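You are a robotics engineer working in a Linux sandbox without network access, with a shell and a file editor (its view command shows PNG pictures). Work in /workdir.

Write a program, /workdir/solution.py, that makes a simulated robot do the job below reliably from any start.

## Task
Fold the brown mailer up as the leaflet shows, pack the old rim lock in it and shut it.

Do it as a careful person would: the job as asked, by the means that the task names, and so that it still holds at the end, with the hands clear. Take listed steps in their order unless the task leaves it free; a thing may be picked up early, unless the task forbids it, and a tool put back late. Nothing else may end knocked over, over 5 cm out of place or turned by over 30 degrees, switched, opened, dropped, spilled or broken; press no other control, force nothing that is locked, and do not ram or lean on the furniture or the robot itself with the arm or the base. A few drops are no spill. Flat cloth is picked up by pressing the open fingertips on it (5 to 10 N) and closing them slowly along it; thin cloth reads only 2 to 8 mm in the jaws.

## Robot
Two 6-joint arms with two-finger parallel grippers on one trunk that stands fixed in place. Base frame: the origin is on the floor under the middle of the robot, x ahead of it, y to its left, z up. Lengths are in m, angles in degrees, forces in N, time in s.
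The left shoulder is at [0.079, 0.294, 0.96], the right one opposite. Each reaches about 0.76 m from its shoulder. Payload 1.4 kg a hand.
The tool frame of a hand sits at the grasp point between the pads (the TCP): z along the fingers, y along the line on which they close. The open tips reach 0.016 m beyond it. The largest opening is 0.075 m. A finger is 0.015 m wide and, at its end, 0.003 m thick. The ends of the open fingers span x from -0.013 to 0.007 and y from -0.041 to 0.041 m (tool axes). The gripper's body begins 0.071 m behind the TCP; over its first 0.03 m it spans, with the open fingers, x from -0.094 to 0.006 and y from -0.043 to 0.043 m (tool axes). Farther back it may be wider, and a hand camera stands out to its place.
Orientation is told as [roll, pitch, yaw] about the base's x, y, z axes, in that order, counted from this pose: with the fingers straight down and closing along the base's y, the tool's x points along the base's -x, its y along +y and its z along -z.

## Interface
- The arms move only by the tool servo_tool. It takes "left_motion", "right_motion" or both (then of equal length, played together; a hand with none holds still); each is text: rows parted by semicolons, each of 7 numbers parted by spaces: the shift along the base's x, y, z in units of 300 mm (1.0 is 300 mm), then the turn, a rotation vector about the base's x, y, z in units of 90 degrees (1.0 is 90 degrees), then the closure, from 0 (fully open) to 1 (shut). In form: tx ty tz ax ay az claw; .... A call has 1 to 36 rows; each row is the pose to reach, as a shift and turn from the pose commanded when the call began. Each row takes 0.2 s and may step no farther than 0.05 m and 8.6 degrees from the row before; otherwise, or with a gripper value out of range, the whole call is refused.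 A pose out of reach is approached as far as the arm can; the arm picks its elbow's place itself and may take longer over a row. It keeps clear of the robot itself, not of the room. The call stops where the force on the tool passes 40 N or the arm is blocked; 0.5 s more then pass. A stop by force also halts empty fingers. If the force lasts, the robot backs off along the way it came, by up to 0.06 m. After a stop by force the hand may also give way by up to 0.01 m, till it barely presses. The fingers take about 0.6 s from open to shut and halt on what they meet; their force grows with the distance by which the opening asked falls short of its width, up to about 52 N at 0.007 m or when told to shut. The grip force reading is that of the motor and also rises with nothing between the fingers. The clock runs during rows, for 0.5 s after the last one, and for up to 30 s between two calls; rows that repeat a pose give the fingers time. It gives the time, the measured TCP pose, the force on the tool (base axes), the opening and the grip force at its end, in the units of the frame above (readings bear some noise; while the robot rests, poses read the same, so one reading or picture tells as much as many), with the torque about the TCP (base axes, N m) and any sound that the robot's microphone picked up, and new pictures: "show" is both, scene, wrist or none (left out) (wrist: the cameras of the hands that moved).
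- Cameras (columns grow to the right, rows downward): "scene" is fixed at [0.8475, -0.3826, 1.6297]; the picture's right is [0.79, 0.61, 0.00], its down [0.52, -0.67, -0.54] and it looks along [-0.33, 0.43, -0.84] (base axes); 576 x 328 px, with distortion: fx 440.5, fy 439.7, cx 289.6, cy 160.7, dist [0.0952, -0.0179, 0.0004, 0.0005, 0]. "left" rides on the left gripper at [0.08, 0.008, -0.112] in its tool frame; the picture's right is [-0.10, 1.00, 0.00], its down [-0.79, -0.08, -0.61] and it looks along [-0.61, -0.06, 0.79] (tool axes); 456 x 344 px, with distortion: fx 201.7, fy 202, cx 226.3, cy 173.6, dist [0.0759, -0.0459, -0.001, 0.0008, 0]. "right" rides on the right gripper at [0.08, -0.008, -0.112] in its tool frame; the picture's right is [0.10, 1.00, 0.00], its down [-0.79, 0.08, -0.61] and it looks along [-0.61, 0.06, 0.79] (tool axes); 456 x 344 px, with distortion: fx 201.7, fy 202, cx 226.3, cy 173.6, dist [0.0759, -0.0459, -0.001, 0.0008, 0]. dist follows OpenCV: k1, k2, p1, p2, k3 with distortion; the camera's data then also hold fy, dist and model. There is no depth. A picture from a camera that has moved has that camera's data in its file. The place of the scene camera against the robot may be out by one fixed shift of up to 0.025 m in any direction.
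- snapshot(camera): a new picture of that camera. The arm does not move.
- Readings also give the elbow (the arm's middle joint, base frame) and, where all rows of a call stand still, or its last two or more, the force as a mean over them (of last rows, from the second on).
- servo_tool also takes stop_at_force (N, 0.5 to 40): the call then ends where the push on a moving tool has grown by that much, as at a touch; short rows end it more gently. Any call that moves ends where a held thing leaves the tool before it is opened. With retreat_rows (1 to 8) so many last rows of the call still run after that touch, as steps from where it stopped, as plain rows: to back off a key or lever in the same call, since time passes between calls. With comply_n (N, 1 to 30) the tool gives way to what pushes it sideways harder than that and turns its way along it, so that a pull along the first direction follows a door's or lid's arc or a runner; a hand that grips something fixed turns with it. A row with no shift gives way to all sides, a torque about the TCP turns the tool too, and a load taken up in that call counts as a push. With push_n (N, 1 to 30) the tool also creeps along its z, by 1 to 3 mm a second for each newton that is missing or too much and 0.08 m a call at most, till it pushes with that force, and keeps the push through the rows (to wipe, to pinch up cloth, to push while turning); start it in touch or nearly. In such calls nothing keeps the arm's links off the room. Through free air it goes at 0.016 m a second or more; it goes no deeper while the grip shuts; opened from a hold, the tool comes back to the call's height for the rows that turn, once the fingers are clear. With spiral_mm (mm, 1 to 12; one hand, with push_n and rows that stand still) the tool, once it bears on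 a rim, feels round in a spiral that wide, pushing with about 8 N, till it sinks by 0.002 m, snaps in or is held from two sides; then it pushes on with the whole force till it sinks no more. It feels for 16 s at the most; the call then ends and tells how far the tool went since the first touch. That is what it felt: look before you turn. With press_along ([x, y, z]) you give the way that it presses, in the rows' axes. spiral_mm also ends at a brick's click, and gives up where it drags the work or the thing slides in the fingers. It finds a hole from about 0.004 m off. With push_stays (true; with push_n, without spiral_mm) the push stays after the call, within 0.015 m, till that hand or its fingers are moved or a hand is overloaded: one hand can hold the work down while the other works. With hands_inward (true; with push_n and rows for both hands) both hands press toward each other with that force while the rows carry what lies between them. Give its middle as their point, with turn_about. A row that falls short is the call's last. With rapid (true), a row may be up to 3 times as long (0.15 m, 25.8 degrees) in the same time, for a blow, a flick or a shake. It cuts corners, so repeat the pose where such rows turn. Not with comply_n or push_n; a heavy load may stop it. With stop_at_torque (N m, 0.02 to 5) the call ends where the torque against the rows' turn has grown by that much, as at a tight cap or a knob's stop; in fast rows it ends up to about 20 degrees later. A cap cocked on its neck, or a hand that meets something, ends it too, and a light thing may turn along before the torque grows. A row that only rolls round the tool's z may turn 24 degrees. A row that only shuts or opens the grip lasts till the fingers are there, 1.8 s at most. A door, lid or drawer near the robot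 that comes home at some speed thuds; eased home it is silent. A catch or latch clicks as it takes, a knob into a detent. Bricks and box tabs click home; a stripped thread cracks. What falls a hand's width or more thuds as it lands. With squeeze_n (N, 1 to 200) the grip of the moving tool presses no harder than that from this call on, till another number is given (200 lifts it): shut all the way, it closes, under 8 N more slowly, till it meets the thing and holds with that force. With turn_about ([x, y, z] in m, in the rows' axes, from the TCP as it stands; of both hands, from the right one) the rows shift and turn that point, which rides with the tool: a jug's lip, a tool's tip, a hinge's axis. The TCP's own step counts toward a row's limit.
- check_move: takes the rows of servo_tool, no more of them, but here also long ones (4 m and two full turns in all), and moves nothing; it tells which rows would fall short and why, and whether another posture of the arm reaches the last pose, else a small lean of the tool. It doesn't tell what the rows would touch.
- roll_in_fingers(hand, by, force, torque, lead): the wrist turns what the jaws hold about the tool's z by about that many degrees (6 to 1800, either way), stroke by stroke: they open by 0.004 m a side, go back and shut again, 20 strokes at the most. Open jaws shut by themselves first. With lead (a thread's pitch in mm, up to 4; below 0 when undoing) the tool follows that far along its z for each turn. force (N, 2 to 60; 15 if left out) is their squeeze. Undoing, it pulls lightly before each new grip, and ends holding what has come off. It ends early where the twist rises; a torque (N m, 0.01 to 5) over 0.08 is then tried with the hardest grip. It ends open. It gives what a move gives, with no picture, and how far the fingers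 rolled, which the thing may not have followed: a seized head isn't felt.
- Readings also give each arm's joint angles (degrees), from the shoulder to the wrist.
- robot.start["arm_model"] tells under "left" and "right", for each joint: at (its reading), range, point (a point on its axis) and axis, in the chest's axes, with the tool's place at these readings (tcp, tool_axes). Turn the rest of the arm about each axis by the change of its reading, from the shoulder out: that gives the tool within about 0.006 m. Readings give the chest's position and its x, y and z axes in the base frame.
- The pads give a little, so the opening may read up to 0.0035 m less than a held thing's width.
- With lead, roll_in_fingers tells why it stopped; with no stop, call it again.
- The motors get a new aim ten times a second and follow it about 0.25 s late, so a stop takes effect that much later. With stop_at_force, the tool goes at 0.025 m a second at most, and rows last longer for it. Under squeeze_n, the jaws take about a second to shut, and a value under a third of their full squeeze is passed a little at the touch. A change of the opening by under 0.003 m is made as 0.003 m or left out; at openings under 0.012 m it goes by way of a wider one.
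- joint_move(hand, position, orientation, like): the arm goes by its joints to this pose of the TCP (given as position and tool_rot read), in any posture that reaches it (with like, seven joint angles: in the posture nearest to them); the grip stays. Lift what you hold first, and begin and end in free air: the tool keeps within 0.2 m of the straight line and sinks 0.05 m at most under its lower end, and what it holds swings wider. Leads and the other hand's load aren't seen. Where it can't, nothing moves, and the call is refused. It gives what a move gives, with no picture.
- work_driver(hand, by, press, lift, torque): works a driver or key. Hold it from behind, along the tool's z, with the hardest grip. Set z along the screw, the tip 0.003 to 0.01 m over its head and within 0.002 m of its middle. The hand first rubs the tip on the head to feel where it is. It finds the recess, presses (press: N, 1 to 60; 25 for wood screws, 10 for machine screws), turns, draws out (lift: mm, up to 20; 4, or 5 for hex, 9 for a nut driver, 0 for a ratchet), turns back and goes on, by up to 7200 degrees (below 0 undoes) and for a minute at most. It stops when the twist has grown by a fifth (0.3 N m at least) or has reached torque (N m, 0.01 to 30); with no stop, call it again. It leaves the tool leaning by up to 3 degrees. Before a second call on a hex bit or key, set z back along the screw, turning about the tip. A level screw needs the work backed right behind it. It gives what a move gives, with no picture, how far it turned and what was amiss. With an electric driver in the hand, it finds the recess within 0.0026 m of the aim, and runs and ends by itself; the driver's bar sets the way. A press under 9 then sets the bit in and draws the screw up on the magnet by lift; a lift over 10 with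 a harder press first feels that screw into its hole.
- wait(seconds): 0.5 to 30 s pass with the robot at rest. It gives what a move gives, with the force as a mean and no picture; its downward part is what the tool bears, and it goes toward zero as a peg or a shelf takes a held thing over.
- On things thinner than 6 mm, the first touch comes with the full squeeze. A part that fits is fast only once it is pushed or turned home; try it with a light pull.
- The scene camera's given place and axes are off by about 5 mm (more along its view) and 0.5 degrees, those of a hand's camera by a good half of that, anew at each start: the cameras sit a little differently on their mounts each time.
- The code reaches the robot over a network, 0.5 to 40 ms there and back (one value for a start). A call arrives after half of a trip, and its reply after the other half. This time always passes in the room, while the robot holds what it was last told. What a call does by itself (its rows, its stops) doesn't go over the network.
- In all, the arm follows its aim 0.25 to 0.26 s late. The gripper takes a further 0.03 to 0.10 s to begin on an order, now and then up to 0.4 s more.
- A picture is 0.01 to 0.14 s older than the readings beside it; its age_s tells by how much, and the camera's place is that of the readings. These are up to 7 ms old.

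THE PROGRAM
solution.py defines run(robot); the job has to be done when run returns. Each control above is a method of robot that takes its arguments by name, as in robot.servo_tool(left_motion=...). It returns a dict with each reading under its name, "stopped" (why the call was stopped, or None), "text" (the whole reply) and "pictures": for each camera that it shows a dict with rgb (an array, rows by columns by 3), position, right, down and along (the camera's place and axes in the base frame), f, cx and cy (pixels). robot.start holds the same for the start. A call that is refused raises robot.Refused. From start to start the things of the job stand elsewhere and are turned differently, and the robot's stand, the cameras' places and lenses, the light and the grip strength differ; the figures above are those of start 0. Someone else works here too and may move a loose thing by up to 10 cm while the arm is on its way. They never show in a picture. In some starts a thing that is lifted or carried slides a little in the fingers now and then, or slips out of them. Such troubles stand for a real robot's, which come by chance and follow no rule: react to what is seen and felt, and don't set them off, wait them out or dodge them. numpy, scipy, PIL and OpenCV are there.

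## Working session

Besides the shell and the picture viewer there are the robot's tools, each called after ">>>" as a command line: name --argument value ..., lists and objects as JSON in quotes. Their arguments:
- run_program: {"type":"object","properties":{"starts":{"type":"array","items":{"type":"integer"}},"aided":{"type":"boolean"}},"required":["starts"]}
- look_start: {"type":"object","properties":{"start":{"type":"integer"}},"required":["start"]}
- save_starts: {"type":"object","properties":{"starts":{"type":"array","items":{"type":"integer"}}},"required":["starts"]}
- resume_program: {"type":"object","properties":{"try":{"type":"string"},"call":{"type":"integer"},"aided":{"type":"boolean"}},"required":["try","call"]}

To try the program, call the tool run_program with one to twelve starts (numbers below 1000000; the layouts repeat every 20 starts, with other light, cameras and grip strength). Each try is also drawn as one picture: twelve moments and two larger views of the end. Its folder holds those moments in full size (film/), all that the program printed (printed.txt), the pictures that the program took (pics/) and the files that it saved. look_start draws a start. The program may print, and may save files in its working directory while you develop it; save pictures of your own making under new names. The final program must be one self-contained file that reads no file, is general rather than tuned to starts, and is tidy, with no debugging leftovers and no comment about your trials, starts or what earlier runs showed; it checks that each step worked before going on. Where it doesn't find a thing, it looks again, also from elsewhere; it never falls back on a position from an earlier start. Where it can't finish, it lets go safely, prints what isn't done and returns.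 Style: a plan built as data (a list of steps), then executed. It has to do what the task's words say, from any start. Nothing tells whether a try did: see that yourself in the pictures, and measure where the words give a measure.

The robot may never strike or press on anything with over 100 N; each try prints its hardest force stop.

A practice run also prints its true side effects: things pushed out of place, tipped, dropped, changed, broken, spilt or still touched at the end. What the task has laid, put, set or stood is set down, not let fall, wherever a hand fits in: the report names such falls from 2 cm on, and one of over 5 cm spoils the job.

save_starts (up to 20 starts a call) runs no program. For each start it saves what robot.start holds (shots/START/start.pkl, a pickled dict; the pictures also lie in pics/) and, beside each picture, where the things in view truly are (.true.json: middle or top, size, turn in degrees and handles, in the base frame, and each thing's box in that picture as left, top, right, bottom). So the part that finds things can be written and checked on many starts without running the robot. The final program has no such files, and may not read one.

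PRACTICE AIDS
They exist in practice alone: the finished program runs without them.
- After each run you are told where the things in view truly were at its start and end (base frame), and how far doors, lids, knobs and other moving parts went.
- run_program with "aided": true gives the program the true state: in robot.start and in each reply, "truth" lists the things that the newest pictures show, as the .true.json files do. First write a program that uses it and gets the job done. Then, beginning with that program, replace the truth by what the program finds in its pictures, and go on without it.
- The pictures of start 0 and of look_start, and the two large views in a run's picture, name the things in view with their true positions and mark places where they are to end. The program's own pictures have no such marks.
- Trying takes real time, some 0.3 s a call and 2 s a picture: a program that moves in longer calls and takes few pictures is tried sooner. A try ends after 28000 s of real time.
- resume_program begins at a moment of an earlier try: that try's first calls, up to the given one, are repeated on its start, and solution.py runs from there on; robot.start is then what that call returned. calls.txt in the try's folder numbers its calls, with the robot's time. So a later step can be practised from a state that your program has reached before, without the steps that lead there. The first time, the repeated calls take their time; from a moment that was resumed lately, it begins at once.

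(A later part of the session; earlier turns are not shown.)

```bash
cd /workdir; cat src/job.py
```

```text
# ---------------------------------------------------------------- the job

FRICTION, LOCK_WEIGHT = 0.4, 4.0


class Step:
    """A line of the plan. Steps of one stage may come in any order.

    One hand does one of the `work` options while the other does one of the `hold` options. `leaves` gives the
    angles at which creases should then rest; the step is done once the first of them is seen to reach `least`."""

    def __init__(self, stage, name, play, shape, work, hold=(), least=0, leaves=None):
        self.stage, self.name, self.play, self.shape, self.work, self.hold = stage, name, play, shape, work, hold
        self.least, self.leaves = least, leaves or {}


class Job:
    def __init__(self, robot):
        self.robot, self.arms = robot, Arms(robot)
        self.eyes = Eyes(self.arms)
        self.mailer, self.lock, self.leaflet = Thing(blank()), Thing(LOCK, side=90, top=90), Thing(LEAFLET, face=63)
        self.edge, self.packed, self.frame, self.sprung = None, False, {}, {}

    @property
    def planner(self):
        return Planner(self.edge, [Block(self.leaflet.pose, *LEAFLET_SIZE), Block(self.lock.pose, *LOCK_SIZE)][:2 - self.packed])

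    def has_done(self, step):
        return self.mailer[next(iter(step.leaves))] >= step.least if step.leaves else self.packed

    # looking

    def survey(self):
        """Finds everything, then looks at the flat blank from several sides to learn how the arms are out of true."""
        views = [self.eyes.view(camera, self.robot.start['pictures'][camera]) for camera in CAMERAS]
        self.mailer.pose = search(views, 'brown', self.mailer, (0.42, 0.1, 0), (0.26, 0.42, 175), 0.025)[0]
        self.eyes.fit(views, self.mailer, self.doubt(30), rough=views)
        if not cover(views, 'brown', self.mailer) > 0.8:
            raise Trouble('the mailer is not in sight')
        self.map_table(views)
        earlier = {arm: [self.arms.aim[arm].joints(arm)] for arm in SIDE}
        for _ in range(4):
            for arm in SIDE:
                self.perch(arm, unlike=earlier[arm])
                earlier[arm].append(self.arms.aim[arm].joints(arm))
            views += self.look(learn=True)
        for view in views:
            view.stand = view.corrected(self.eyes.errors[CAMERAS.index(view.camera)])
        self.map_table(views[3:])

    def map_table(self, views):
        self.edge = table_edge(views, self.mailer.pose)
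        along = np.degrees(np.arctan2(self.edge[1], self.edge[0])) - 90
        self.leaflet.pose = search(views, 'white', self.leaflet, (*self.mailer.pose[:2] + 0.35 * self.edge[:2], along),
                                   (0.35, 0.35, 45), 0.025, lambda poses: self.planner.inside(poses) > 300, [self.mailer])[0]
        self.spot_lock(views, (0.5, 0.05, 0), (0.33, 0.55, 85))

    def spot_lock(self, views, centre, spans):
        def on_table(poses):
            return np.abs(self.planner.inside(poses) - 300) < 290
        before = self.lock.pose
        self.lock.pose = search(views, 'dark', self.lock, centre, spans, 0.012, on_table, [self.leaflet])[0]
        if cover(views, 'dark', self.lock) > 0.55:
            return True
        self.lock.pose = before
        return False

    def find_lock(self):
        """Looks for the lock where it was, then all over the table and from other places."""
        for spot in (None, self.lock.pose[:2], self.mailer.pose[:2], (0.55, -0.15), (0.55, 0.15), (0.45, 0.4)):
            cameras = CAMERAS
            if spot is not None:
                cameras = 'scene', 'left' if spot[1] > 0 else 'right'
                self.perch(cameras[1], np.array([*spot, TABLE]))
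            views = [self.eyes.view(camera) for camera in cameras]
            if self.spot_lock(views, self.lock.pose, (0.12, 0.12, 85)) or self.spot_lock(views, (0.5, 0.05, 0), (0.33, 0.55, 85)):
                return
        raise Trouble('the lock is not in sight')

    def doubt(self, shift=10):
        return np.r_[shift, shift, shift / 2.5, np.where(self.mailer.state[3:] == 0, 0.1, 5)]

    def middle(self):
        return self.mailer.cloud().mean(0)

    def look(self, watch=(), cameras=CAMERAS, learn=False, spans=(0.12, 0.12, 45)):
        """Brings the mailer's pose, and the angles of the creases to watch, up to date."""
        views, mailer = [self.eyes.view(camera) for camera in cameras], self.mailer
        maps = [(view, view.evidence(self.edge, self.leaflet, self.middle())) for view in views]
        usual, tries = mailer.state.copy(), []
        for pose in (mailer.pose, search(views, 'brown', mailer, mailer.pose, spans, 0.02)[0]):
            mailer.state = usual.copy()
            mailer.pose = pose
            self.eyes.fit(views, mailer, self.doubt(), rough=views if learn else ())
            for name in [*watch] * 2:
                scan(maps, mailer, name, range(0, 30, 3) if name == 'base' else range(-60, 125, 6))
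            tries.append((agreement(maps, mailer) - 1500 * len(tries), mailer.state, [view.play for view in views]))
        _, mailer.state, plays = max(tries, key=lambda entry: entry[0])
        for view, play in zip(views, plays):
            view.play = play
        self.eyes.fit(views, mailer, self.doubt(), rough=views if learn else (), learn=learn)
        if cover(views, 'brown', mailer) < 0.6:
            mailer.state = usual
            raise Trouble('the mailer is not where it was')
        return views

    # moving

    def travel(self, arm, end, laden=False):
        """Through free air to a waypoint, round whatever is in the way."""
        other, card = self.arms.aim[OTHER[arm]], self.mailer.cloud()
        if laden:
            card = (card + lattice((-35, 35), (-35, 35), (0, 0), count=2)[::2, None]).reshape(-1, 3)
        planner = Planner(self.edge, self.planner.blocks[:2 - laden])
        path, least = planner.route(arm, self.arms.aim[arm].joints(arm), end.joints(arm), (other.tcp, other.axes), card)
        if least < -12:
            raise Trouble('no free way for the %s hand' % arm)
        ways = [end.holding(*forward(arm, q)[:2]) for q in path[2:-1:2]]
        self.arms.go({arm: ways + [end]}, step=45, swing=8, laden=laden)

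    def perch(self, arm, target=None, avoid=(), unlike=()):
        """Takes a hand out of the way, to where its camera sees the mailer or another target."""
        others, target = stack([self.arms.aim[OTHER[arm]], *avoid]), self.middle() if target is None else target
        scene = np.array(self.robot.start['pictures']['scene']['position'])
        q, score = self.planner.perches(arm, target, others, self.mailer.cloud(), scene)
        if len(unlike):
            score += np.linalg.norm((q[:, None] - unlike) * (1, 1, 1, 1, 1.5, 0.7), axis=-1).min(1) / 2
        else:
            score -= np.abs(q - self.arms.aim[arm].joints(arm)).max(1) / 6
        way = Way((280, 400 * SIDE[arm], 260), DOWN, gap=OPEN)
        self.travel(arm, way.holding(*forward(arm, q[score.argmax()])[:2]) if len(q) else way)
        self.arms.settle(arm)

    def make_way(self, arm, ways):
        """Sends the other hand elsewhere if this one would come near it."""
        other = self.arms.aim[OTHER[arm]]
        if arms_apart(*(stack(ways), (other.tcp, other.axes))[::SIDE[arm]]).min() < 25:
            self.perch(OTHER[arm], avoid=ways[::max(len(ways) // 5, 1)] + ways[-1:])

    def approach(self, arm, way):
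        """Goes to a waypoint near the mailer, and takes the mailer's pose from there as this hand's frame."""
        before = self.mailer.pose
        self.travel(arm, way.on(before))
        self.look()
        self.frame[arm] = self.mailer.pose
        if math.dist(before[:2], self.mailer.pose[:2]) > 0.03 or abs(wrap(before[2] - self.mailer.pose[2])) > 12:
            raise Trouble('the mailer has moved')

    def do(self, paths, **options):
        """Runs through waypoints given in each hand's frame."""
        self.arms.go({arm: [way.on(self.frame[arm]) for way in ([ways] if isinstance(ways, Way) else ways)]
                      for arm, ways in paths.items()}, **options)

    def take(self, arm, option, then=()):
        """Presses on the mailer or pinches a wall of it."""
        above, near, at, firm = option.ways
        self.make_way(arm, [way.on(self.mailer.pose) for way in option.ways] + list(then))
        self.approach(arm, above)
        self.do({arm: near}, step=20)
        if near.gap > at.gap:
            self.do({arm: at}, squeeze_n=40, dwell=4)
            if not 0.8 < self.arms.width(arm) < 7:
                raise Trouble('the fingers missed the card')
        self.do({arm: [at, firm]}, step=8)
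        self.sprung = {name: self.mailer[name] for name in option.keeps}
        self.mailer.bend(option.keeps)

    def release(self, arm, option):
        above, near, at, _ = option.ways
        self.arms.go({arm: self.arms.where(arm)})
        self.do({arm: near}, dwell=2 * (near.gap > at.gap), squeeze_n=200)
        self.do({arm: above})
        self.mailer.bend(self.sprung)
        self.sprung = {}

    def drag(self, arm, way, route, drag):
        """Takes a waypoint along a route of poses, pushing on against the table's friction."""
        ways = [way.on(pose) for pose in smoothed([self.frame[arm], *route])]
        pushes = [way.push + drag * unit(b.at - a.at) for a, b in zip(ways, ways[1:] + ways[-1:])]
        ways = [each.but(push=push) for each, push in zip(ways, pushes[:-1] + pushes[-2:-1])]
        self.arms.go({arm: ways}, step=15 if drag else 25)
        if drag:
            self.arms.track(arm, ways[-1:], most=3, within=4)
        self.frame[arm] = route[-1]

    def carry(self, arm, option, route):
        way = option.ways[-1].by(0, 0, 4 * (not option.ways[-1].push.any() and not self.packed))
        self.take(arm, option, [way.on(pose) for pose in route])
        self.drag(arm, way, route, FRICTION * (LOCK_WEIGHT * self.packed - way.push[2]))
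        self.mailer.pose = route[-1]
        self.release(arm, option)
        self.perch(arm)
        self.look(['base'] if 8 < self.mailer['back'] < 45 else [])

    def let_go(self):
        """Sets down what is carried, opens the hands and draws them clear."""
        self.mailer.bend(self.sprung)
        for arm in SIDE:
            way, width = self.arms.where(arm), self.arms.width(arm)
            self.arms.aim[arm] = way = way.but(gap=self.arms.aim[arm].gap)
            with contextlib.suppress(Trouble):
                if width - way.gap > 40:
                    way = way.but(at=(*way.at[:2], 6))
                    self.arms.go({arm: way}, step=10, stop_at_force=12)
            with contextlib.suppress(Trouble):
                if way.at[2] < 200:
                    way = self.arms.where(arm).but(gap=min(width + 25 * (width > 0.8), OPEN))
                    back = way.by(*way.axes[:, 2] * -30)
                    self.arms.go({arm: way}, dwell=3, squeeze_n=200)
                    self.arms.go({arm: [back, back.by(0, 0, 60)]}, step=15)
        for arm in SIDE:
            with contextlib.suppress(Trouble):
                if self.edge is not None:
                    self.perch(arm)

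    # choosing where to work

    def rank(self, step, poses):
        planner = self.planner
        if not step.leaves:
            card = placed(self.mailer.own_cloud(), poses)
            return Planner(self.edge, planner.blocks[:1]).rank_transfer(step.hold, self.lock.pose, step.work, poses, card)
        return planner.rank(step.work, step.hold, poses)

    def station(self, steps):
        """Slides the mailer till a step of the first stage is within reach. Gives it, its arm and its options."""
        first = [step for step in steps if step.stage == steps[0].stage]
        for carries in range(7):
            rank, step = max(((self.rank(step, self.mailer.pose[None])[0], step) for step in first), key=lambda pair: pair[0][0])
            if rank[1] >= ENOUGH - 2 * carries:
                side, i, j = rank[2:].astype(int)
                return step, list(SIDE)[side], step.work[i], step.hold[j] if step.hold else None
            self.carry(*self.trip(steps))
        raise Trouble('no place to work within reach')

    def trip(self, steps):
        """The first leg of a trip to where the first of the steps, and many of the next, are within reach."""
        planner, step, flat = self.planner, steps[0], self.mailer['front'] < 45
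        poses, cost, first_leg = planner.trips(self.mailer.pose, step.shape, SLIDES if flat else PINCHES, 90 if flat else 180)
        some = np.flatnonzero(np.isfinite(cost))
        ranks = self.rank(step, poses[some])
        score = 2 * ranks[:, 0] - cost[some] - 3 * planner.toll(poses[some], step.shape)
        going = reached = ranks[:, 1] > ENOUGH
        if not (ranks[:, 1] > -5).any():
            raise Trouble('no place to work within reach')
        for before, later in zip(steps, steps[1:7]):
            going = reached if later.stage > before.stage else going
            within = going.copy()
            if going.any():
                within[going] = self.rank(later, poses[some[going]])[:, 1] > ENOUGH + 5
            score, reached = score + 12 * within, reached & within
        index, goal = some[score.argmax()], poses[some[score.argmax()]]
        if ranks[score.argmax(), 1] < ENOUGH + 6:
            near = goal + lattice(*[(-500 * size, 500 * size) for size in STEPS], count=5)
            goal = near[np.argmax(2 * self.rank(step, near)[:, 0] - 3 * planner.toll(near, step.shape))]
        return first_leg(index, goal)

    # the steps

    def stroke(self, arm, ways, hold):
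        """Runs through the waypoints while the holding hand, if it only presses, leans against their push."""
        firm = hold.ways[-1]
        share = np.array([0.6, 0.6, 0]) * (hold.ways[1].gap == firm.gap)
        self.do({arm: ways, OTHER[arm]: [firm.but(push=firm.push - share * way.push) for way in ways]}, step=15)

    def fold(self, step, arm, work, hold):
        self.take(OTHER[arm], hold)
        self.approach(arm, work.ways[0])
        self.do({arm: work.ways[1]}, step=20)
        self.stroke(arm, work.ways[2:], hold)
        self.finish(step, arm, hold)

    def finish(self, step, arm, hold=None, watch=True):
        """Takes the hands away, and sees how the creases have come to rest."""
        self.mailer.bend({name: angle for name, angle in step.leaves.items() if name not in self.sprung})
        self.perch(arm)
        if hold:
            self.release(OTHER[arm], hold)
            self.perch(OTHER[arm])
        self.mailer.bend(step.leaves)
        self.look(step.leaves if watch else ())

    def roll(self, step, arm, work, hold):
        """Tips the mailer to get under a side flap, rolls the wall over, and presses it home."""
        other, firm, side = OTHER[arm], hold.ways[-1], np.sign(work.ways[0].at[0])
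        self.take(other, hold)
        self.approach(arm, work.ways[0])
        self.do({other: tipped(firm, side)})
        self.do({arm: work.ways[1:3]}, step=20)
        self.do({other: [tipped(firm, side, 2), firm]}, step=8)
        self.stroke(arm, work.ways[3:-1], hold)
        clicks, astride = self.arms.clicks, work.ways[-1].by(0, 0, 4)
        low = astride.by(0, 0, -18).but(push=(0, 0, -10))
        self.do({arm: astride}, dwell=5, squeeze_n=200)
        wall = self.arms.where(arm).at[:2]
        self.do({arm: astride.but(push=(0, 0, -8))}, dwell=3, squeeze_n=6)
        self.do({arm: low}, step=3, dwell=3)
        self.do({arm: [low.but(gap=14), astride.but(gap=30)]}, dwell=3)
        top = astride.on(self.frame[arm]).but(at=(*wall - 3 * unit(wall - 1000 * self.frame[arm][:2]), 51))
        self.arms.go({arm: [top.but(gap=30).by(0, 0, 18), top.by(0, 0, 15)]}, dwell=3, squeeze_n=200)
        self.arms.go({arm: [top, top.but(push=(0, 0, -10))]}, step=5, dwell=3)
        self.arms.go({arm: [top, top.by(0, 0, 50)]})
        self.finish(step, arm, hold, watch=self.arms.clicks == clicks)

    def pack(self, step, arm, put, grasp):
        """Lifts the lock by its sides and sets it down on the floor of the tray."""
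        self.reach_lock(arm, grasp.ways)
        self.do({arm: grasp.ways}, step=20)
        self.do({arm: grasp.ways[-1].but(gap=0)}, dwell=4, squeeze_n=200)
        if abs(self.arms.width(arm) - 1000 * LOCK_SIZE[1]) > 6:
            raise Trouble('the fingers missed the lock')
        above, *down = [way.but(gap=0, push=(0, 0, LOCK_WEIGHT)) for way in put.ways]
        self.do({arm: grasp.ways[0].but(gap=0, push=above.push)}, step=20, laden=True)
        self.travel(arm, above.on(self.mailer.pose), laden=True)
        self.look()
        self.frame[arm] = self.mailer.pose
        self.arms.track(arm, [above.on(self.mailer.pose)], most=3, laden=True)
        self.do({arm: down + [down[-1].slack()]}, step=10, laden=True)
        if self.arms.where(arm).at[2] > 22 or self.arms.width(arm) < 45:
            raise Trouble('the lock did not go down into the tray')
        self.do({arm: put.ways[-1]}, dwell=3)
        self.do({arm: put.ways[0]}, step=20)
        self.lock.pose = self.mailer.pose
        self.check_lock()
        self.perch(arm)
        self.look()

    def check_lock(self):
        self.find_lock()
        u, v, _ = spin(2, -self.mailer.pose[2]) @ (self.lock.state[:3] - self.mailer.state[:3])
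        self.packed = abs(u) < 45 and abs(v) < 30

    def reach_lock(self, arm, ways):
        """Goes to the first waypoint over the lock, and takes the lock's pose from there as this hand's frame."""
        before = self.lock.pose
        self.make_way(arm, [way.on(pose) for way in ways for pose in (before, self.mailer.pose)])
        self.travel(arm, lifted(ways[0], 30).on(before))
        if not self.spot_lock([self.eyes.view(arm)], before, (0.03, 0.03, 20)):
            raise Trouble('the lock has moved')
        self.frame[arm] = self.lock.pose

    def fetch_lock(self, grasps):
        """Drags the lock nearer with a fingertip, if no hand can take it where it lies."""
        planner, pose = Planner(self.edge, self.planner.blocks[:1]), self.lock.pose
        goals = pose + np.array([(far * c, far * s, 0) for far in (0, 0.05, 0.08, 0.11, 0.14) for c, s in zip(*cs(np.arange(0, 360, 20)))])
        reach = np.max([planner.margins(arm, grasps, goals) for arm in SIDE], (0, 1))
        if reach[0] < ENOUGH:
            spots = np.insert(np.linspace(pose, goals, 5)[1:, :, :2], 2, TABLE, -1)
            free = np.minimum(1000 * cKDTree(self.mailer.cloud()).query(spots)[0] - 75, planner.inside(spots) - 70).min(0)
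            goal = goals[np.argmax(np.minimum(reach, 35) + np.minimum(free, 0) - 100 * np.linalg.norm(goals - pose, axis=1))]
            arm, option = max(itertools.product(SIDE, NUDGES), key=lambda pair: min(
                room(pair[0], pair[1].ways, [pose, goal], planner.blocks).min(), AMPLE) - pair[1].cost)
            self.reach_lock(arm, option.ways)
            self.do({arm: option.ways}, step=10)
            self.drag(arm, option.ways[-1], [goal], FRICTION * (LOCK_WEIGHT - option.ways[-1].push[2]))
            self.lock.pose = goal
            self.release(arm, option)
            self.perch(arm)
            self.find_lock()

    def kink(self, step, arm, work, _):
        self.make_way(arm, [way.on(self.mailer.pose) for way in work.ways])
        self.approach(arm, work.ways[0])
        self.do({arm: work.ways[1]}, step=15)
        self.do({arm: work.ways[2]}, dwell=4, squeeze_n=200)
        if not 0.8 < self.arms.width(arm) < 7:
            raise Trouble('the fingers missed the tuck flap')
        self.do({arm: work.ways[3:-2]}, step=10)
        self.do({arm: work.ways[-2]}, dwell=3)
        self.do({arm: work.ways[-1]}, step=15)
        self.finish(step, arm)

    def shut(self, step, arm, work, _):
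        self.make_way(arm, [way.on(self.mailer.pose) for way in work.ways])
        self.approach(arm, work.ways[0])
        for way in work.ways[1:5]:
            self.do({arm: way}, step=12)
        if not self.arms.track(arm, [way.on(self.frame[arm]) for way in work.ways[5:11]], step=12):
            raise Trouble('the lid did not follow')
        for way in work.ways[11:]:
            self.do({arm: way}, step=12, dwell=2)
        self.finish(step, arm)

    # the plan

    def work_off(self, plan):
        """Does the first step that is not done, again and again, till none is left or one keeps failing."""
        tries = collections.Counter()
        while steps := [step for step in plan if not self.has_done(step)]:
            tries[steps[0].stage, len(steps)] += 1
            if tries[steps[0].stage, len(steps)] > 4:
                return
            try:
                self.attempt(steps, tries[steps[0].stage, len(steps)] > 1)
            except Trouble as trouble:
                print(f'{steps[0].name}: {trouble}')
                self.let_go()

    def attempt(self, steps, again):
        if again:
            self.look([name for step in steps if step.stage == steps[0].stage for name in step.leaves], spans=(0.2, 0.2, 80))
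        if not steps[0].leaves:
            self.check_lock()
            if not self.packed:
                self.fetch_lock(steps[0].hold)
        if not self.has_done(steps[0]):
            step, arm, work, hold = self.station(steps)
            step.play(self, step, arm, work, hold)


SLIDES, PINCHES = slide([(0, 0, 3), (60, 0, 3), (-60, 0, 3)]), pinch((25, -25, 45, -45))
NUDGES = [pin(Way((0, 0, 20), hand(toward + camera, lean, toward)), 10, lean / 20)
          for toward in range(0, 360, 30) for camera in (90, 180, 270) for lean in (20, 40)]
SWAYS = list(itertools.product((15, 5, 25, 35, 45), FLIPS))

PLAN = [
    Step(1, 'break the back crease', Job.fold, WHOLE, break_back_crease((40, -40)), press((30, -30), 64, 8, 270, (20, 0, 40)),
         7, {'back': 15, 'base': 0}),
    Step(2, 'raise the front wall', Job.fold, WHOLE, raise_front_wall((40, -40)), press((30, -30), 16, 20, 270, (20, 0, 40)),
         45, {'front': 64, 'base': 8}),
    Step(3, 'raise the back wall', Job.fold, WHOLE, back_wall((30, -30)), press((30, -30), -18, 18, 90, (35,)),
         65, {'back': 89, 'base': 0, 'lid': -21, 'left back ear': -42, 'right back ear': -42}),
    *(Step(4, f'fold the {half} {end} ear in', Job.fold, WALLED, ear(side, v), front_grips(side),
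           60, {f'{half} {end} ear': 90})
      for end, v in (('back', BACK), ('front', FRONT)) for half, side in HALVES.items()),
    *(Step(5, f'roll the {half} side wall over', Job.roll, WALLED, side_wall(side), tipping_grips(side),
           72, {f'{half} outer': 90, f'{half} top': 91, f'{half} inner': 88, 'front': 90})
      for half, side in HALVES.items()),
    Step(6, 'pack the lock', Job.pack, TRAY, [lock_grasp(flip, sway, 3, 64) for sway, flip in SWAYS],
         [lock_grasp(flip, sway) for sway, flip in SWAYS]),
    *(Step(7, f'fold the {half} wing in', Job.fold, TRAY, wing(side), lid_pinch((-25 * side, -45 * side)),
           72, {f'{half} wing': 91, 'lid': -9})
      for half, side in HALVES.items()),
    Step(8, 'fold the tuck flap', Job.kink, TRAY, kink_tuck(), (), 40, {'tuck': 61, 'lid': -9}),
    Step(9, 'shut the lid', Job.shut, TRAY, shut_lid(), (), 83, {'lid': 91, 'tuck': 88}),
]


def run(robot):
    job = Job(robot)
    try:
        job.survey()
        job.work_off(PLAN)
    except Trouble as trouble:
        print(trouble)
        job.let_go()
    undone = [step.name for step in PLAN if not job.has_done(step)]
    print('Not done: ' + ', '.join(undone) if undone else 'The lock is packed and the mailer is shut.')
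```

```bash
cd /workdir; cat src/moves.py src/dbg.py
```

```text
# ---------------------------------------------------------------- the hands' moves, in the mailer's frame

FLIPS = (1, -1)
SET = 6.0


def lifted(way, by=70):
    return way.slack().by(0, 0, by)


def lift_edge(u, hinge, radius, angles, axes, moment=190, depth=10):
    """The flat of the fingers carries the free edge of a panel up, as it turns about a crease along u."""
    ways = []
    for angle in angles:
        c, s = cs(angle)
        force = moment / radius
        ways.append(Way((u, hinge - radius * c + depth, radius * s - 5 - 1.3 * depth), axes, (0, force * s, force * c)))
    return ways


def push_round(u, hinge, stages, axes, moment=190, height=1.5):
    """The fingertips push a panel round a crease along u, at each angle and radius of the stages."""
    ways = []
    for angle, radius in stages:
        c, s = cs(angle)
        force = moment / radius
        ways.append(Way((u, hinge - radius * c - 4 * s, height + radius * s - 4 * c), axes, (0, force * s, force * c)))
    return ways


def eased(ways):
    """Back along these waypoints, just clear of the card as it springs after the fingers."""
    return [way.slack().by(*unit(way.push) * -8) for way in ways[::-1]]


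def pin(way, force, cost, **keeps):
    return Option([lifted(way, 90), lifted(way, 12), way, way.but(push=(0, 0, -force))], cost, **keeps)


def press(places, v, force, toward, leans, sways=(10, 30, -15)):
    """Ways to pin the card to the table with the fingertips, their flat lying along the creases."""
    return [pin(Way((u, v, 3), blade(toward, lean, flip, sway)), force, abs(sway - 10) / 20 + k, base=0)
            for u in places for k, lean in enumerate(leans) for flip in FLIPS for sway in sways]


def slide(places, force=10):
    """Ways to press on a flat thing with both fingertips, so that it follows the hand over the table."""
    return [pin(Way(place, hand(camera, sway, camera + 180), gap=50), force, abs(sway - 15) / 20 + k)
            for k, place in enumerate(places) for camera in range(0, 360, 60) for sway in (10, 35, -15)]


def pinch(places, force=0):
    """Ways to take the front wall between the fingers and to hold it upright, pressing down with a force."""
    options = []
    for u, flip, (sway, z) in itertools.product(places, FLIPS, ((10, 15), (30, 15), (-10, 15), (-20, 28), (42, 28))):
        breadth = (48 - z) * np.tan(np.radians([-max(sway, 0), 45 - sway])) + (-7, 5)
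        if np.abs(u + flip * breadth).max() < 74:
            way = Way((u, FRONT, z), blade(90, 0, flip, sway))
            wide, cost = way.by(0, -5, 0).but(gap=68), abs(sway - 15) / 10 + (z - 15) / 3
            options.append(Option([wide.by(0, 0, 90 - z), wide, way, way.but(push=(0, 0, -force))], cost, front=90))
    return options


def front_grips(side, force=6):
    """Pinches that leave one side of the mailer free."""
    return pinch((-25 * side, -44 * side, -58 * side), force)


def tipped(way, side, angle=13):
    return way.slack().about((-END * side, 0, 0), (0, -angle * side, 0))


def tipping_grips(side):
    options = front_grips(side, 10)
    for option in options:
        option.keys.append(tipped(option.ways[-1], side))
    return options


def from_below(places):
    """The ways in under the front wall, where it overhangs the table's edge."""
    for u, lean, flip, sway in itertools.product(places, (45, 32), FLIPS, (10, 25, -10, -25, 40)):
        axes, cost = blade(90, lean, flip, sway), abs(sway - 10) / 20 + (45 - lean) / 2
        above = Way((u, -111, 50), blade(90, 20, flip, sway))
        yield u, [above, above.by(0, 0, -68), Way((u, -90, -20), axes)], axes, cost


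def break_back_crease(places):
    options = []
    for u, ways, axes, cost in from_below(places):
        up = lift_edge(u, BACK, 146.5, (10, 20, 31, 42), axes)
        options.append(Option(ways + up + eased(up[:3]) + [ways[0].by(0, 0, -35), ways[0]], cost))
    return options


def raise_front_wall(places):
    options = []
    for u, ways, axes, cost in from_below(places):
        over = push_round(u, FRONT, ((60, 35), (80, 35), (100, 35), (115, 35)), axes)
        ways += lift_edge(u, FRONT, 47.5, (10, 25, 40), axes) + over[:-1] + [over[-1].but(stay=2)] + eased(over[:-1])
        options.append(Option(ways + [Way((u, -95, 35), axes), Way((u, -100, 70), axes)], cost))
    return options


def back_wall(places):
    options = []
    for u, lean, flip, sway in itertools.product(places, (45, 30), FLIPS, (10, 30, -15)):
        axes = blade(90, lean, flip, sway)
        over = push_round(u, FRONT, ((80, 165), (95, 130), (108, 80), (120, 45), (135, 40), (155, 40)), axes)
        ways = [Way((u, -265, 110), axes), Way((u, -260, 15), axes)] + lift_edge(u, FRONT, 185, (14, 30, 47, 62), axes)
        ways += over[:-1] + [over[-1].but(push=(0, 7, -20), stay=2 * SET)] + eased(over[3:5])
        ways += [Way((u, -70, 60), axes), Way((u, -115, 110), axes), Way((u, -135, 210), axes)]
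        options.append(Option(ways, (45 - lean) / 10 + abs(sway - 10) / 20).mirror(y=-1))
    return options


def ear(side, end):
    """The shut fingers sweep an ear round its upright crease, far past square, so that it stays in."""
    shapes = [(180, 45, 1, 15), (160, 45, 1, 0), (200, 45, 1, 30), (180, 45, -1, 30), (135, 45, 1, -15)]
    if end == FRONT:
        shapes += [(180, 30, 1, 15), (160, 30, 1, 0), (135, 30, 1, -15), (200, 30, 1, 22)]
        start, angles = (112, -90, 16), (-45, 0, 35, 65, 95, 115, 132)
    else:
        shapes += [(200, 45, -1, 15)]
        start, angles = (100, -108, 16), (-72, -40, 0, 35, 65, 95, 115, 132)
    options = []
    for k, shape in enumerate(shapes):
        axes = blade(*shape)
        ways = [Way(start, axes).by(50, 0, 60), Way(start, axes)]
        for angle in angles:
            c, s = cs(angle)
            ways.append(Way((85 + 32 * c, FRONT + 32 * s, 16), axes, np.array([-s, c, 0]) * 1.5 * (angle > -10)))
        ways += [ways.pop().but(stay=SET), ways[-1].slack().by(25, -5, 45), ways[-1].slack().by(80, 0, 85)]
        options.append(Option(ways, k / 4).mirror(side, 1 if end == FRONT else -1))
    return options


def side_wall(side):
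    """The fingers raise a side flap, roll its inner wall over, and squeeze the two walls together."""
    options = []
    for lean, sway in itertools.product((45, 30), (30, 20, 40)):
        def axes(now):
            return blade(90, now, 1, sway)
        ways = [Way((-15, -235, 80), axes(lean)), Way((-15, -215, 7), axes(lean)), Way((-15, -163, 7), axes(lean))]
        ways += lift_edge(0, -END, 102, (35, 50, 65), axes(lean), 110, 18)
        ways += push_round(0, -END, ((80, 86), (92, 86)), axes(30), 110)
        for way, gap in zip(push_round(0, -END, ((120, 38), (150, 38), (180, 38)), axes(20), 110, 49.7), (0, 30, 52)):
            ways.append(way.but(gap=gap, finger=1))
        last = ways[-1]
        ways += [last.but(at=(0, -54, 36), axes=axes(10), push=(0, -2, -3)),
                 last.but(at=(0, -60, 20), axes=axes(0), push=(0, -2.5, -2))]
        ways.append(Way((0, -85, 24), axes(0)))
        options.append(Option([way.on((0, 0, 90)) for way in ways], (45 - lean) / 10 + abs(sway - 30) / 10).mirror(side))
    return options


def lock_grasp(flip, sway, floor=0.0, gap=OPEN):
    """Down onto the lock from above, the fingers closing across its width."""
    way = Way((0, 0, floor + 4), blade(90, 0, flip, sway), gap=gap)
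    return Option([way.by(0, 0, 75), way.by(0, 0, 30), way], abs(sway - 15) / 10)


def lid_pinch(places, force=6):
    """Ways to take the lid between the fingers from above and to hold it upright."""
    options = []
    for u, flip, sway in itertools.product(places, FLIPS, (10, 30, -10)):
        way = Way((u, BACK, 126), blade(90, 0, flip, sway))
        wide = way.by(0, 22, 0).but(gap=OPEN)
        options.append(Option([wide.by(0, 0, 85), wide, way, way.but(push=(0, 0, -force))], abs(sway - 15) / 10, lid=0))
    return options


def wing(side):
    return [Option([way.by(-8 * side, 0, 90).but(push=2 * way.push) for way in option.ways], option.cost)
            for option in ear(side, BACK)]


def on_lid(lid, tuck, along, out):
    """The point `along` the tuck flap from its crease (below 0: along the lid) and `out` from its middle plane."""
    (c, s), (fc, fs) = cs(lid), cs(lid + tuck * (along > 0))
    return np.array([0, BACK - 95.5 * s - along * fs + out * fc, 49.5 + 95.5 * c + along * fc + out * fs])


def kink_tuck():
    """The fingers take the tuck flap and turn it forward, leaning the lid back."""
    options = []
    for flip, sway in itertools.product(FLIPS, (10, 25, -10, 40)):
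        def at(lid, tuck, force=0):
            return Way(on_lid(lid, tuck, 10, 0), blade(90, lid + tuck, flip, sway), (0, 0, -force))
        wide, last = at(0, 0).but(gap=OPEN), at(-10, 66).but(gap=30)
        options.append(Option([wide.by(0, 0, 55), wide, at(0, 0), at(-10, 8, 3), at(-25, 45, 5), at(-38, 85, 4.5),
                               at(-46, 116, 4.5).but(stay=3), at(-25, 90, 3), at(-8, 66), last, last.by(*last.axes[:, 2] * -50)],
                              abs(sway - 15) / 10))
    return options


def shut_lid():
    """One finger folds the tuck flap, the jaws hold it folded against the lid and lead it in behind the front wall."""
    options = []
    for flip, sway in itertools.product(FLIPS, (10, 25, -10, 40)):
        def at(lid, tuck, lean, inward=0.0, onward=0.0, gap=33):
            point = on_lid(lid, tuck, 30, 1.5)
            push = inward * unit([0, BACK, 49.5] - point) + onward * unit(on_lid(lid + 1, tuck, 30, 1.5) - point)
            return Way(point, blade(90, lean, flip, sway), push, gap, -flip)

        def upper(lid, lean, gap, force):
            c, s = cs(lid)
            return Way(on_lid(lid, 0, -28, 1.5), blade(90, lean, flip, sway), (0, -force * c, -force * s), gap, flip)
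        first, last = at(-9, 61, 5, gap=50), upper(90, 0, 55, 0)
        ways = [first.by(0, 0, 35), first.by(0, 5, 8), at(8, 68, 0, 0, 0.7, 42), at(22, 84, 0, 2, 1.8), at(22, 102, -3, 4, 1.8),
                at(24, 117, -6, 3.8, 1.5), at(32, 117, 2, 2.5, 2.8), at(40, 117, 10, 1.5, 3.8), at(50, 117, 20, 0.9, 4),
                at(60, 117, 30, 0.5, 3.9), at(70, 117, 40, 0.3, 3.1),
                upper(72, 5, 46, 3), upper(82, 0, 55, 4), upper(90, 0, 55, 6), last.by(0, 0, 25), last.by(0, 0, 80)]
        options.append(Option(ways, abs(sway - 15) / 10))
    return options


import pickle, os, time, traceback
TN={'front':'front wall','back':'back wall','lid':'lid','tuck':'tuck flap'}
for sd in SIDE: TN.update({sd+' '+a:sd+' '+b for a,b in (('front ear','front ear'),('back ear','back ear'),('outer','outer wall'),('top','wall top'),('inner','inner wall'),('wing','lid wing'))})
AB={k:(k[:2] if ' ' not in k else ''.join(w[0] for w in k.split())) for k in list(TN)+['base']}
class Spy:
    def __init__(s,robot,n=0): s.r=robot; s.n=n; s.start=robot.start; s.Refused=robot.Refused; s.T={}; s.t=0; s.note(robot.start)
    def note(s,r):
        s.now={t['name'].replace('brown mailer ',''):t for t in r.get('truth',[])}; s.T.update(s.now); s.t=r.get('time',s.t)
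    def __getattr__(s,name):
        def f(**k):
            s.n+=1; r=getattr(s.r,name)(**k); s.note(r); return r
        return f
def fv(x): return '('+' '.join('%.0f'%y for y in np.round(x)+0)+')'
def out(*a,f='out.txt'): print(*a,file=open(f,'a'))
def patch(J):
    R=J.robot; A=J.arms; J.log=[]
    def tp():
        m=R.T.get('brown mailer'); return np.array([*m['centre'][:2],m['yaw']]) if m else J.mailer.pose
    def ta():
        a={k:R.now[n]['now'] for k,n in TN.items() if n in R.now and 'now' in R.now[n]}
        if 'brown mailer' in R.now: a['base']=R.now['brown mailer'].get('tilt',0)
        return a
    def both_out(*a): out(*a); out(*a,f='trace.txt')
    J.out=both_out; prev={}
    send=A.send
    def send2(o,l,k):
        try: return send(o,l,k)
        finally:
            p=tp(); M=spin(2,-p[2]); c=np.array([*p[:2]*1000,0]); a=ta(); ch={k:v for k,v in a.items() if abs(v-prev.get(k,0))>=2}; prev.update(ch)
            s='  %d t%.0f box%s'%(R.n,R.t,fv(p*[1000,1000,1]))
            for h in o:
                w=A.where(h); s+=' |%s%s e%s w%.0f'%(h[0],fv(M@(w.at-c)),fv(M@(w.at-A.aim[h].at)),A.width(h))
            s+=' '+' '.join('%s=%.0f'%(AB[k],v) for k,v in ch.items()); out(s,f='trace.txt')
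            for line in A.last['text'].split('\n'):
                if 'heard' in line or 'stopped' in line or 'out of reach' in line: both_out('    %d'%R.n,line[:130])
    A.send=send2
    def wrap_(name,after):
        fn=getattr(J,name)
        def g(*a,**k):
            r=fn(*a,**k); after(r,*a,**k); return r
        setattr(J,name,g)
    view=J.eyes.view; seen=[]
    def view2(c,p=None):
        v=view(c,p); v.call=R.n if p is None else 0; seen.append(v); return v
    J.eyes.view=view2
    def shot(views,tag):
        ims=[]
        for v in views:
            im=np.clip((v.picture['rgb']/255.)**.8*255,0,255).astype(np.uint8); im[v.hidden>0]=im[v.hidden>0]*[.8,.8,.8]+[0,0,30]
            for t,c in zip((J.mailer,J.lock,J.leaflet),((0,255,0),(0,255,255),(255,0,255))):
                for f in t.shown():
                    p=v.project(f)
                    if np.isfinite(p).all(): cv2.polylines(im,[(16*p.clip(-9999,9999)).astype(np.int32)],True,c,1,cv2.LINE_AA,4)
            ims.append(cv2.copyMakeBorder(im,0,344-im.shape[0],0,0,0))
        os.makedirs('looks',exist_ok=True); cv2.imwrite('looks/%04d%s.jpg'%(R.n,tag),np.hstack(ims)[...,::-1])
    look=J.look
    def look2(*a,**k):
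        rec=dict(before=J.mailer.state.copy(),errors=J.eyes.errors.copy(),sureness=J.eyes.sureness.copy(),a=[list(x) for x in a],k=k,last={k:v for k,v in A.last.items() if k not in('pictures','text')},edge=J.edge,leaflet=J.leaflet.state.copy(),lock=J.lock.state.copy()); del seen[:]
        try: return look(*a,**k)
        finally:
            p=tp(); e=J.mailer.pose-p; an=ta(); rec.update(after=J.mailer.state.copy(),calls=[(v.camera,v.call) for v in seen],true=p,angles=an); J.log.append(rec); shot(seen,'')
            bad=' '.join('%s %.0f/%.0f'%(AB[k],J.mailer[k],v) for k,v in an.items() if abs(J.mailer[k]-v)>8)
            err=np.r_[(spin(2,-p[2])@e)[:2]*1000,wrap(e[2])]; line='   look %d err%s cov%.2f %s'%(R.n,fv(err),cover(seen,'brown',J.mailer),bad)
            (both_out if bad or abs(err).max()>4.5 else lambda x:out(x,f='trace.txt'))(line)
    J.look=look2
    def lock_err(r,views,*a):
        t=R.T.get('old rim lock'); shot(views[-3:],'L')
        both_out('   lock %d %s cov%.2f'%(R.n,r,cover(views,'dark',J.lock)),fv(np.r_[(J.lock.pose[:2]-t['centre'][:2])*1000,(J.lock.pose[2]-t['yaw']+90)%180-90]) if t else '')
    wrap_('spot_lock',lock_err)
    wrap_('carry',lambda r,h,o,route:both_out(' carried %s %d to%s miss%s'%(h,len(route),fv(route[-1]*[1000,1000,1]),fv(np.r_[(tp()-route[-1])[:2]*1000,wrap(tp()[2]-route[-1][2])]))))
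    wrap_('station',lambda r,steps:both_out(' > %s: %s m%.0f opt %d/%s'%(r[0].name,r[1],J.rank(r[0],J.mailer.pose[None])[0,1],r[0].work.index(r[2]),r[3] and r[0].hold.index(r[3]))))
    wrap_('survey',lambda r:both_out('survey t%.0f'%R.t,J.edge.round(3),J.leaflet.pose.round(2),'\n',J.eyes.errors.round(1).tolist()))
    att=J.attempt
    def att2(steps,again):
        pickle.dump(dict(n=R.n,arms={k:getattr(A,k) for k in('offset','heading','command','clicks','adrift')},aim={h:a.__dict__ for h,a in A.aim.items()},eyes={k:getattr(J.eyes,k) for k in('errors','sureness','mounts')},things=[t.state for t in(J.mailer,J.lock,J.leaflet)],edge=J.edge,packed=J.packed,start=R.start,T=R.T),open('m%d.pkl'%R.n,'wb'))
        both_out('MARK %d t%.0f stage %d'%(R.n,R.t,steps[0].stage)); pickle.dump(J.log,open('log.pkl','wb'))
        if R.t>LIMIT or steps[0].stage>UPTO: raise KeyboardInterrupt
        try: att(steps,again)
        except Trouble as e: both_out('TROUBLE %d'%R.n,e); raise
    J.attempt=att2
def run(robot):
    spy=Spy(robot); d=None
    for f in STATES:
        x=pickle.load(open(f,'rb'))
        if np.allclose(x['start']['chest position'],robot.start['chest position'],atol=1) and len(STATES)==1: d=x
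    if d: spy.start=dict(robot.start,pictures=d['start']['pictures']); spy.n=d['n']; spy.T={**d['T'],**spy.T}
    J=Job(spy); t0=time.time()
    if d:
        J.arms.__dict__.update(d['arms']); J.arms.aim={h:Way(**a) for h,a in d['aim'].items()}; J.eyes.__dict__.update(d['eyes']); J.edge=d['edge']; J.packed=d['packed']
        for t,st in zip((J.mailer,J.lock,J.leaflet),d['things']): t.state=st
    patch(J)
    try:
        if not d: J.survey()
        J.work_off(PLAN)
    except Trouble as e: J.out('TROUBLE',e)
    except KeyboardInterrupt: pass
    except Exception: J.out(traceback.format_exc())
    pickle.dump(J.log,open('log.pkl','wb'))
    J.out('END t%.0f real%.0f'%(spy.t,time.time()-t0),[s.name for s in PLAN if not J.has_done(s)][:2])
```

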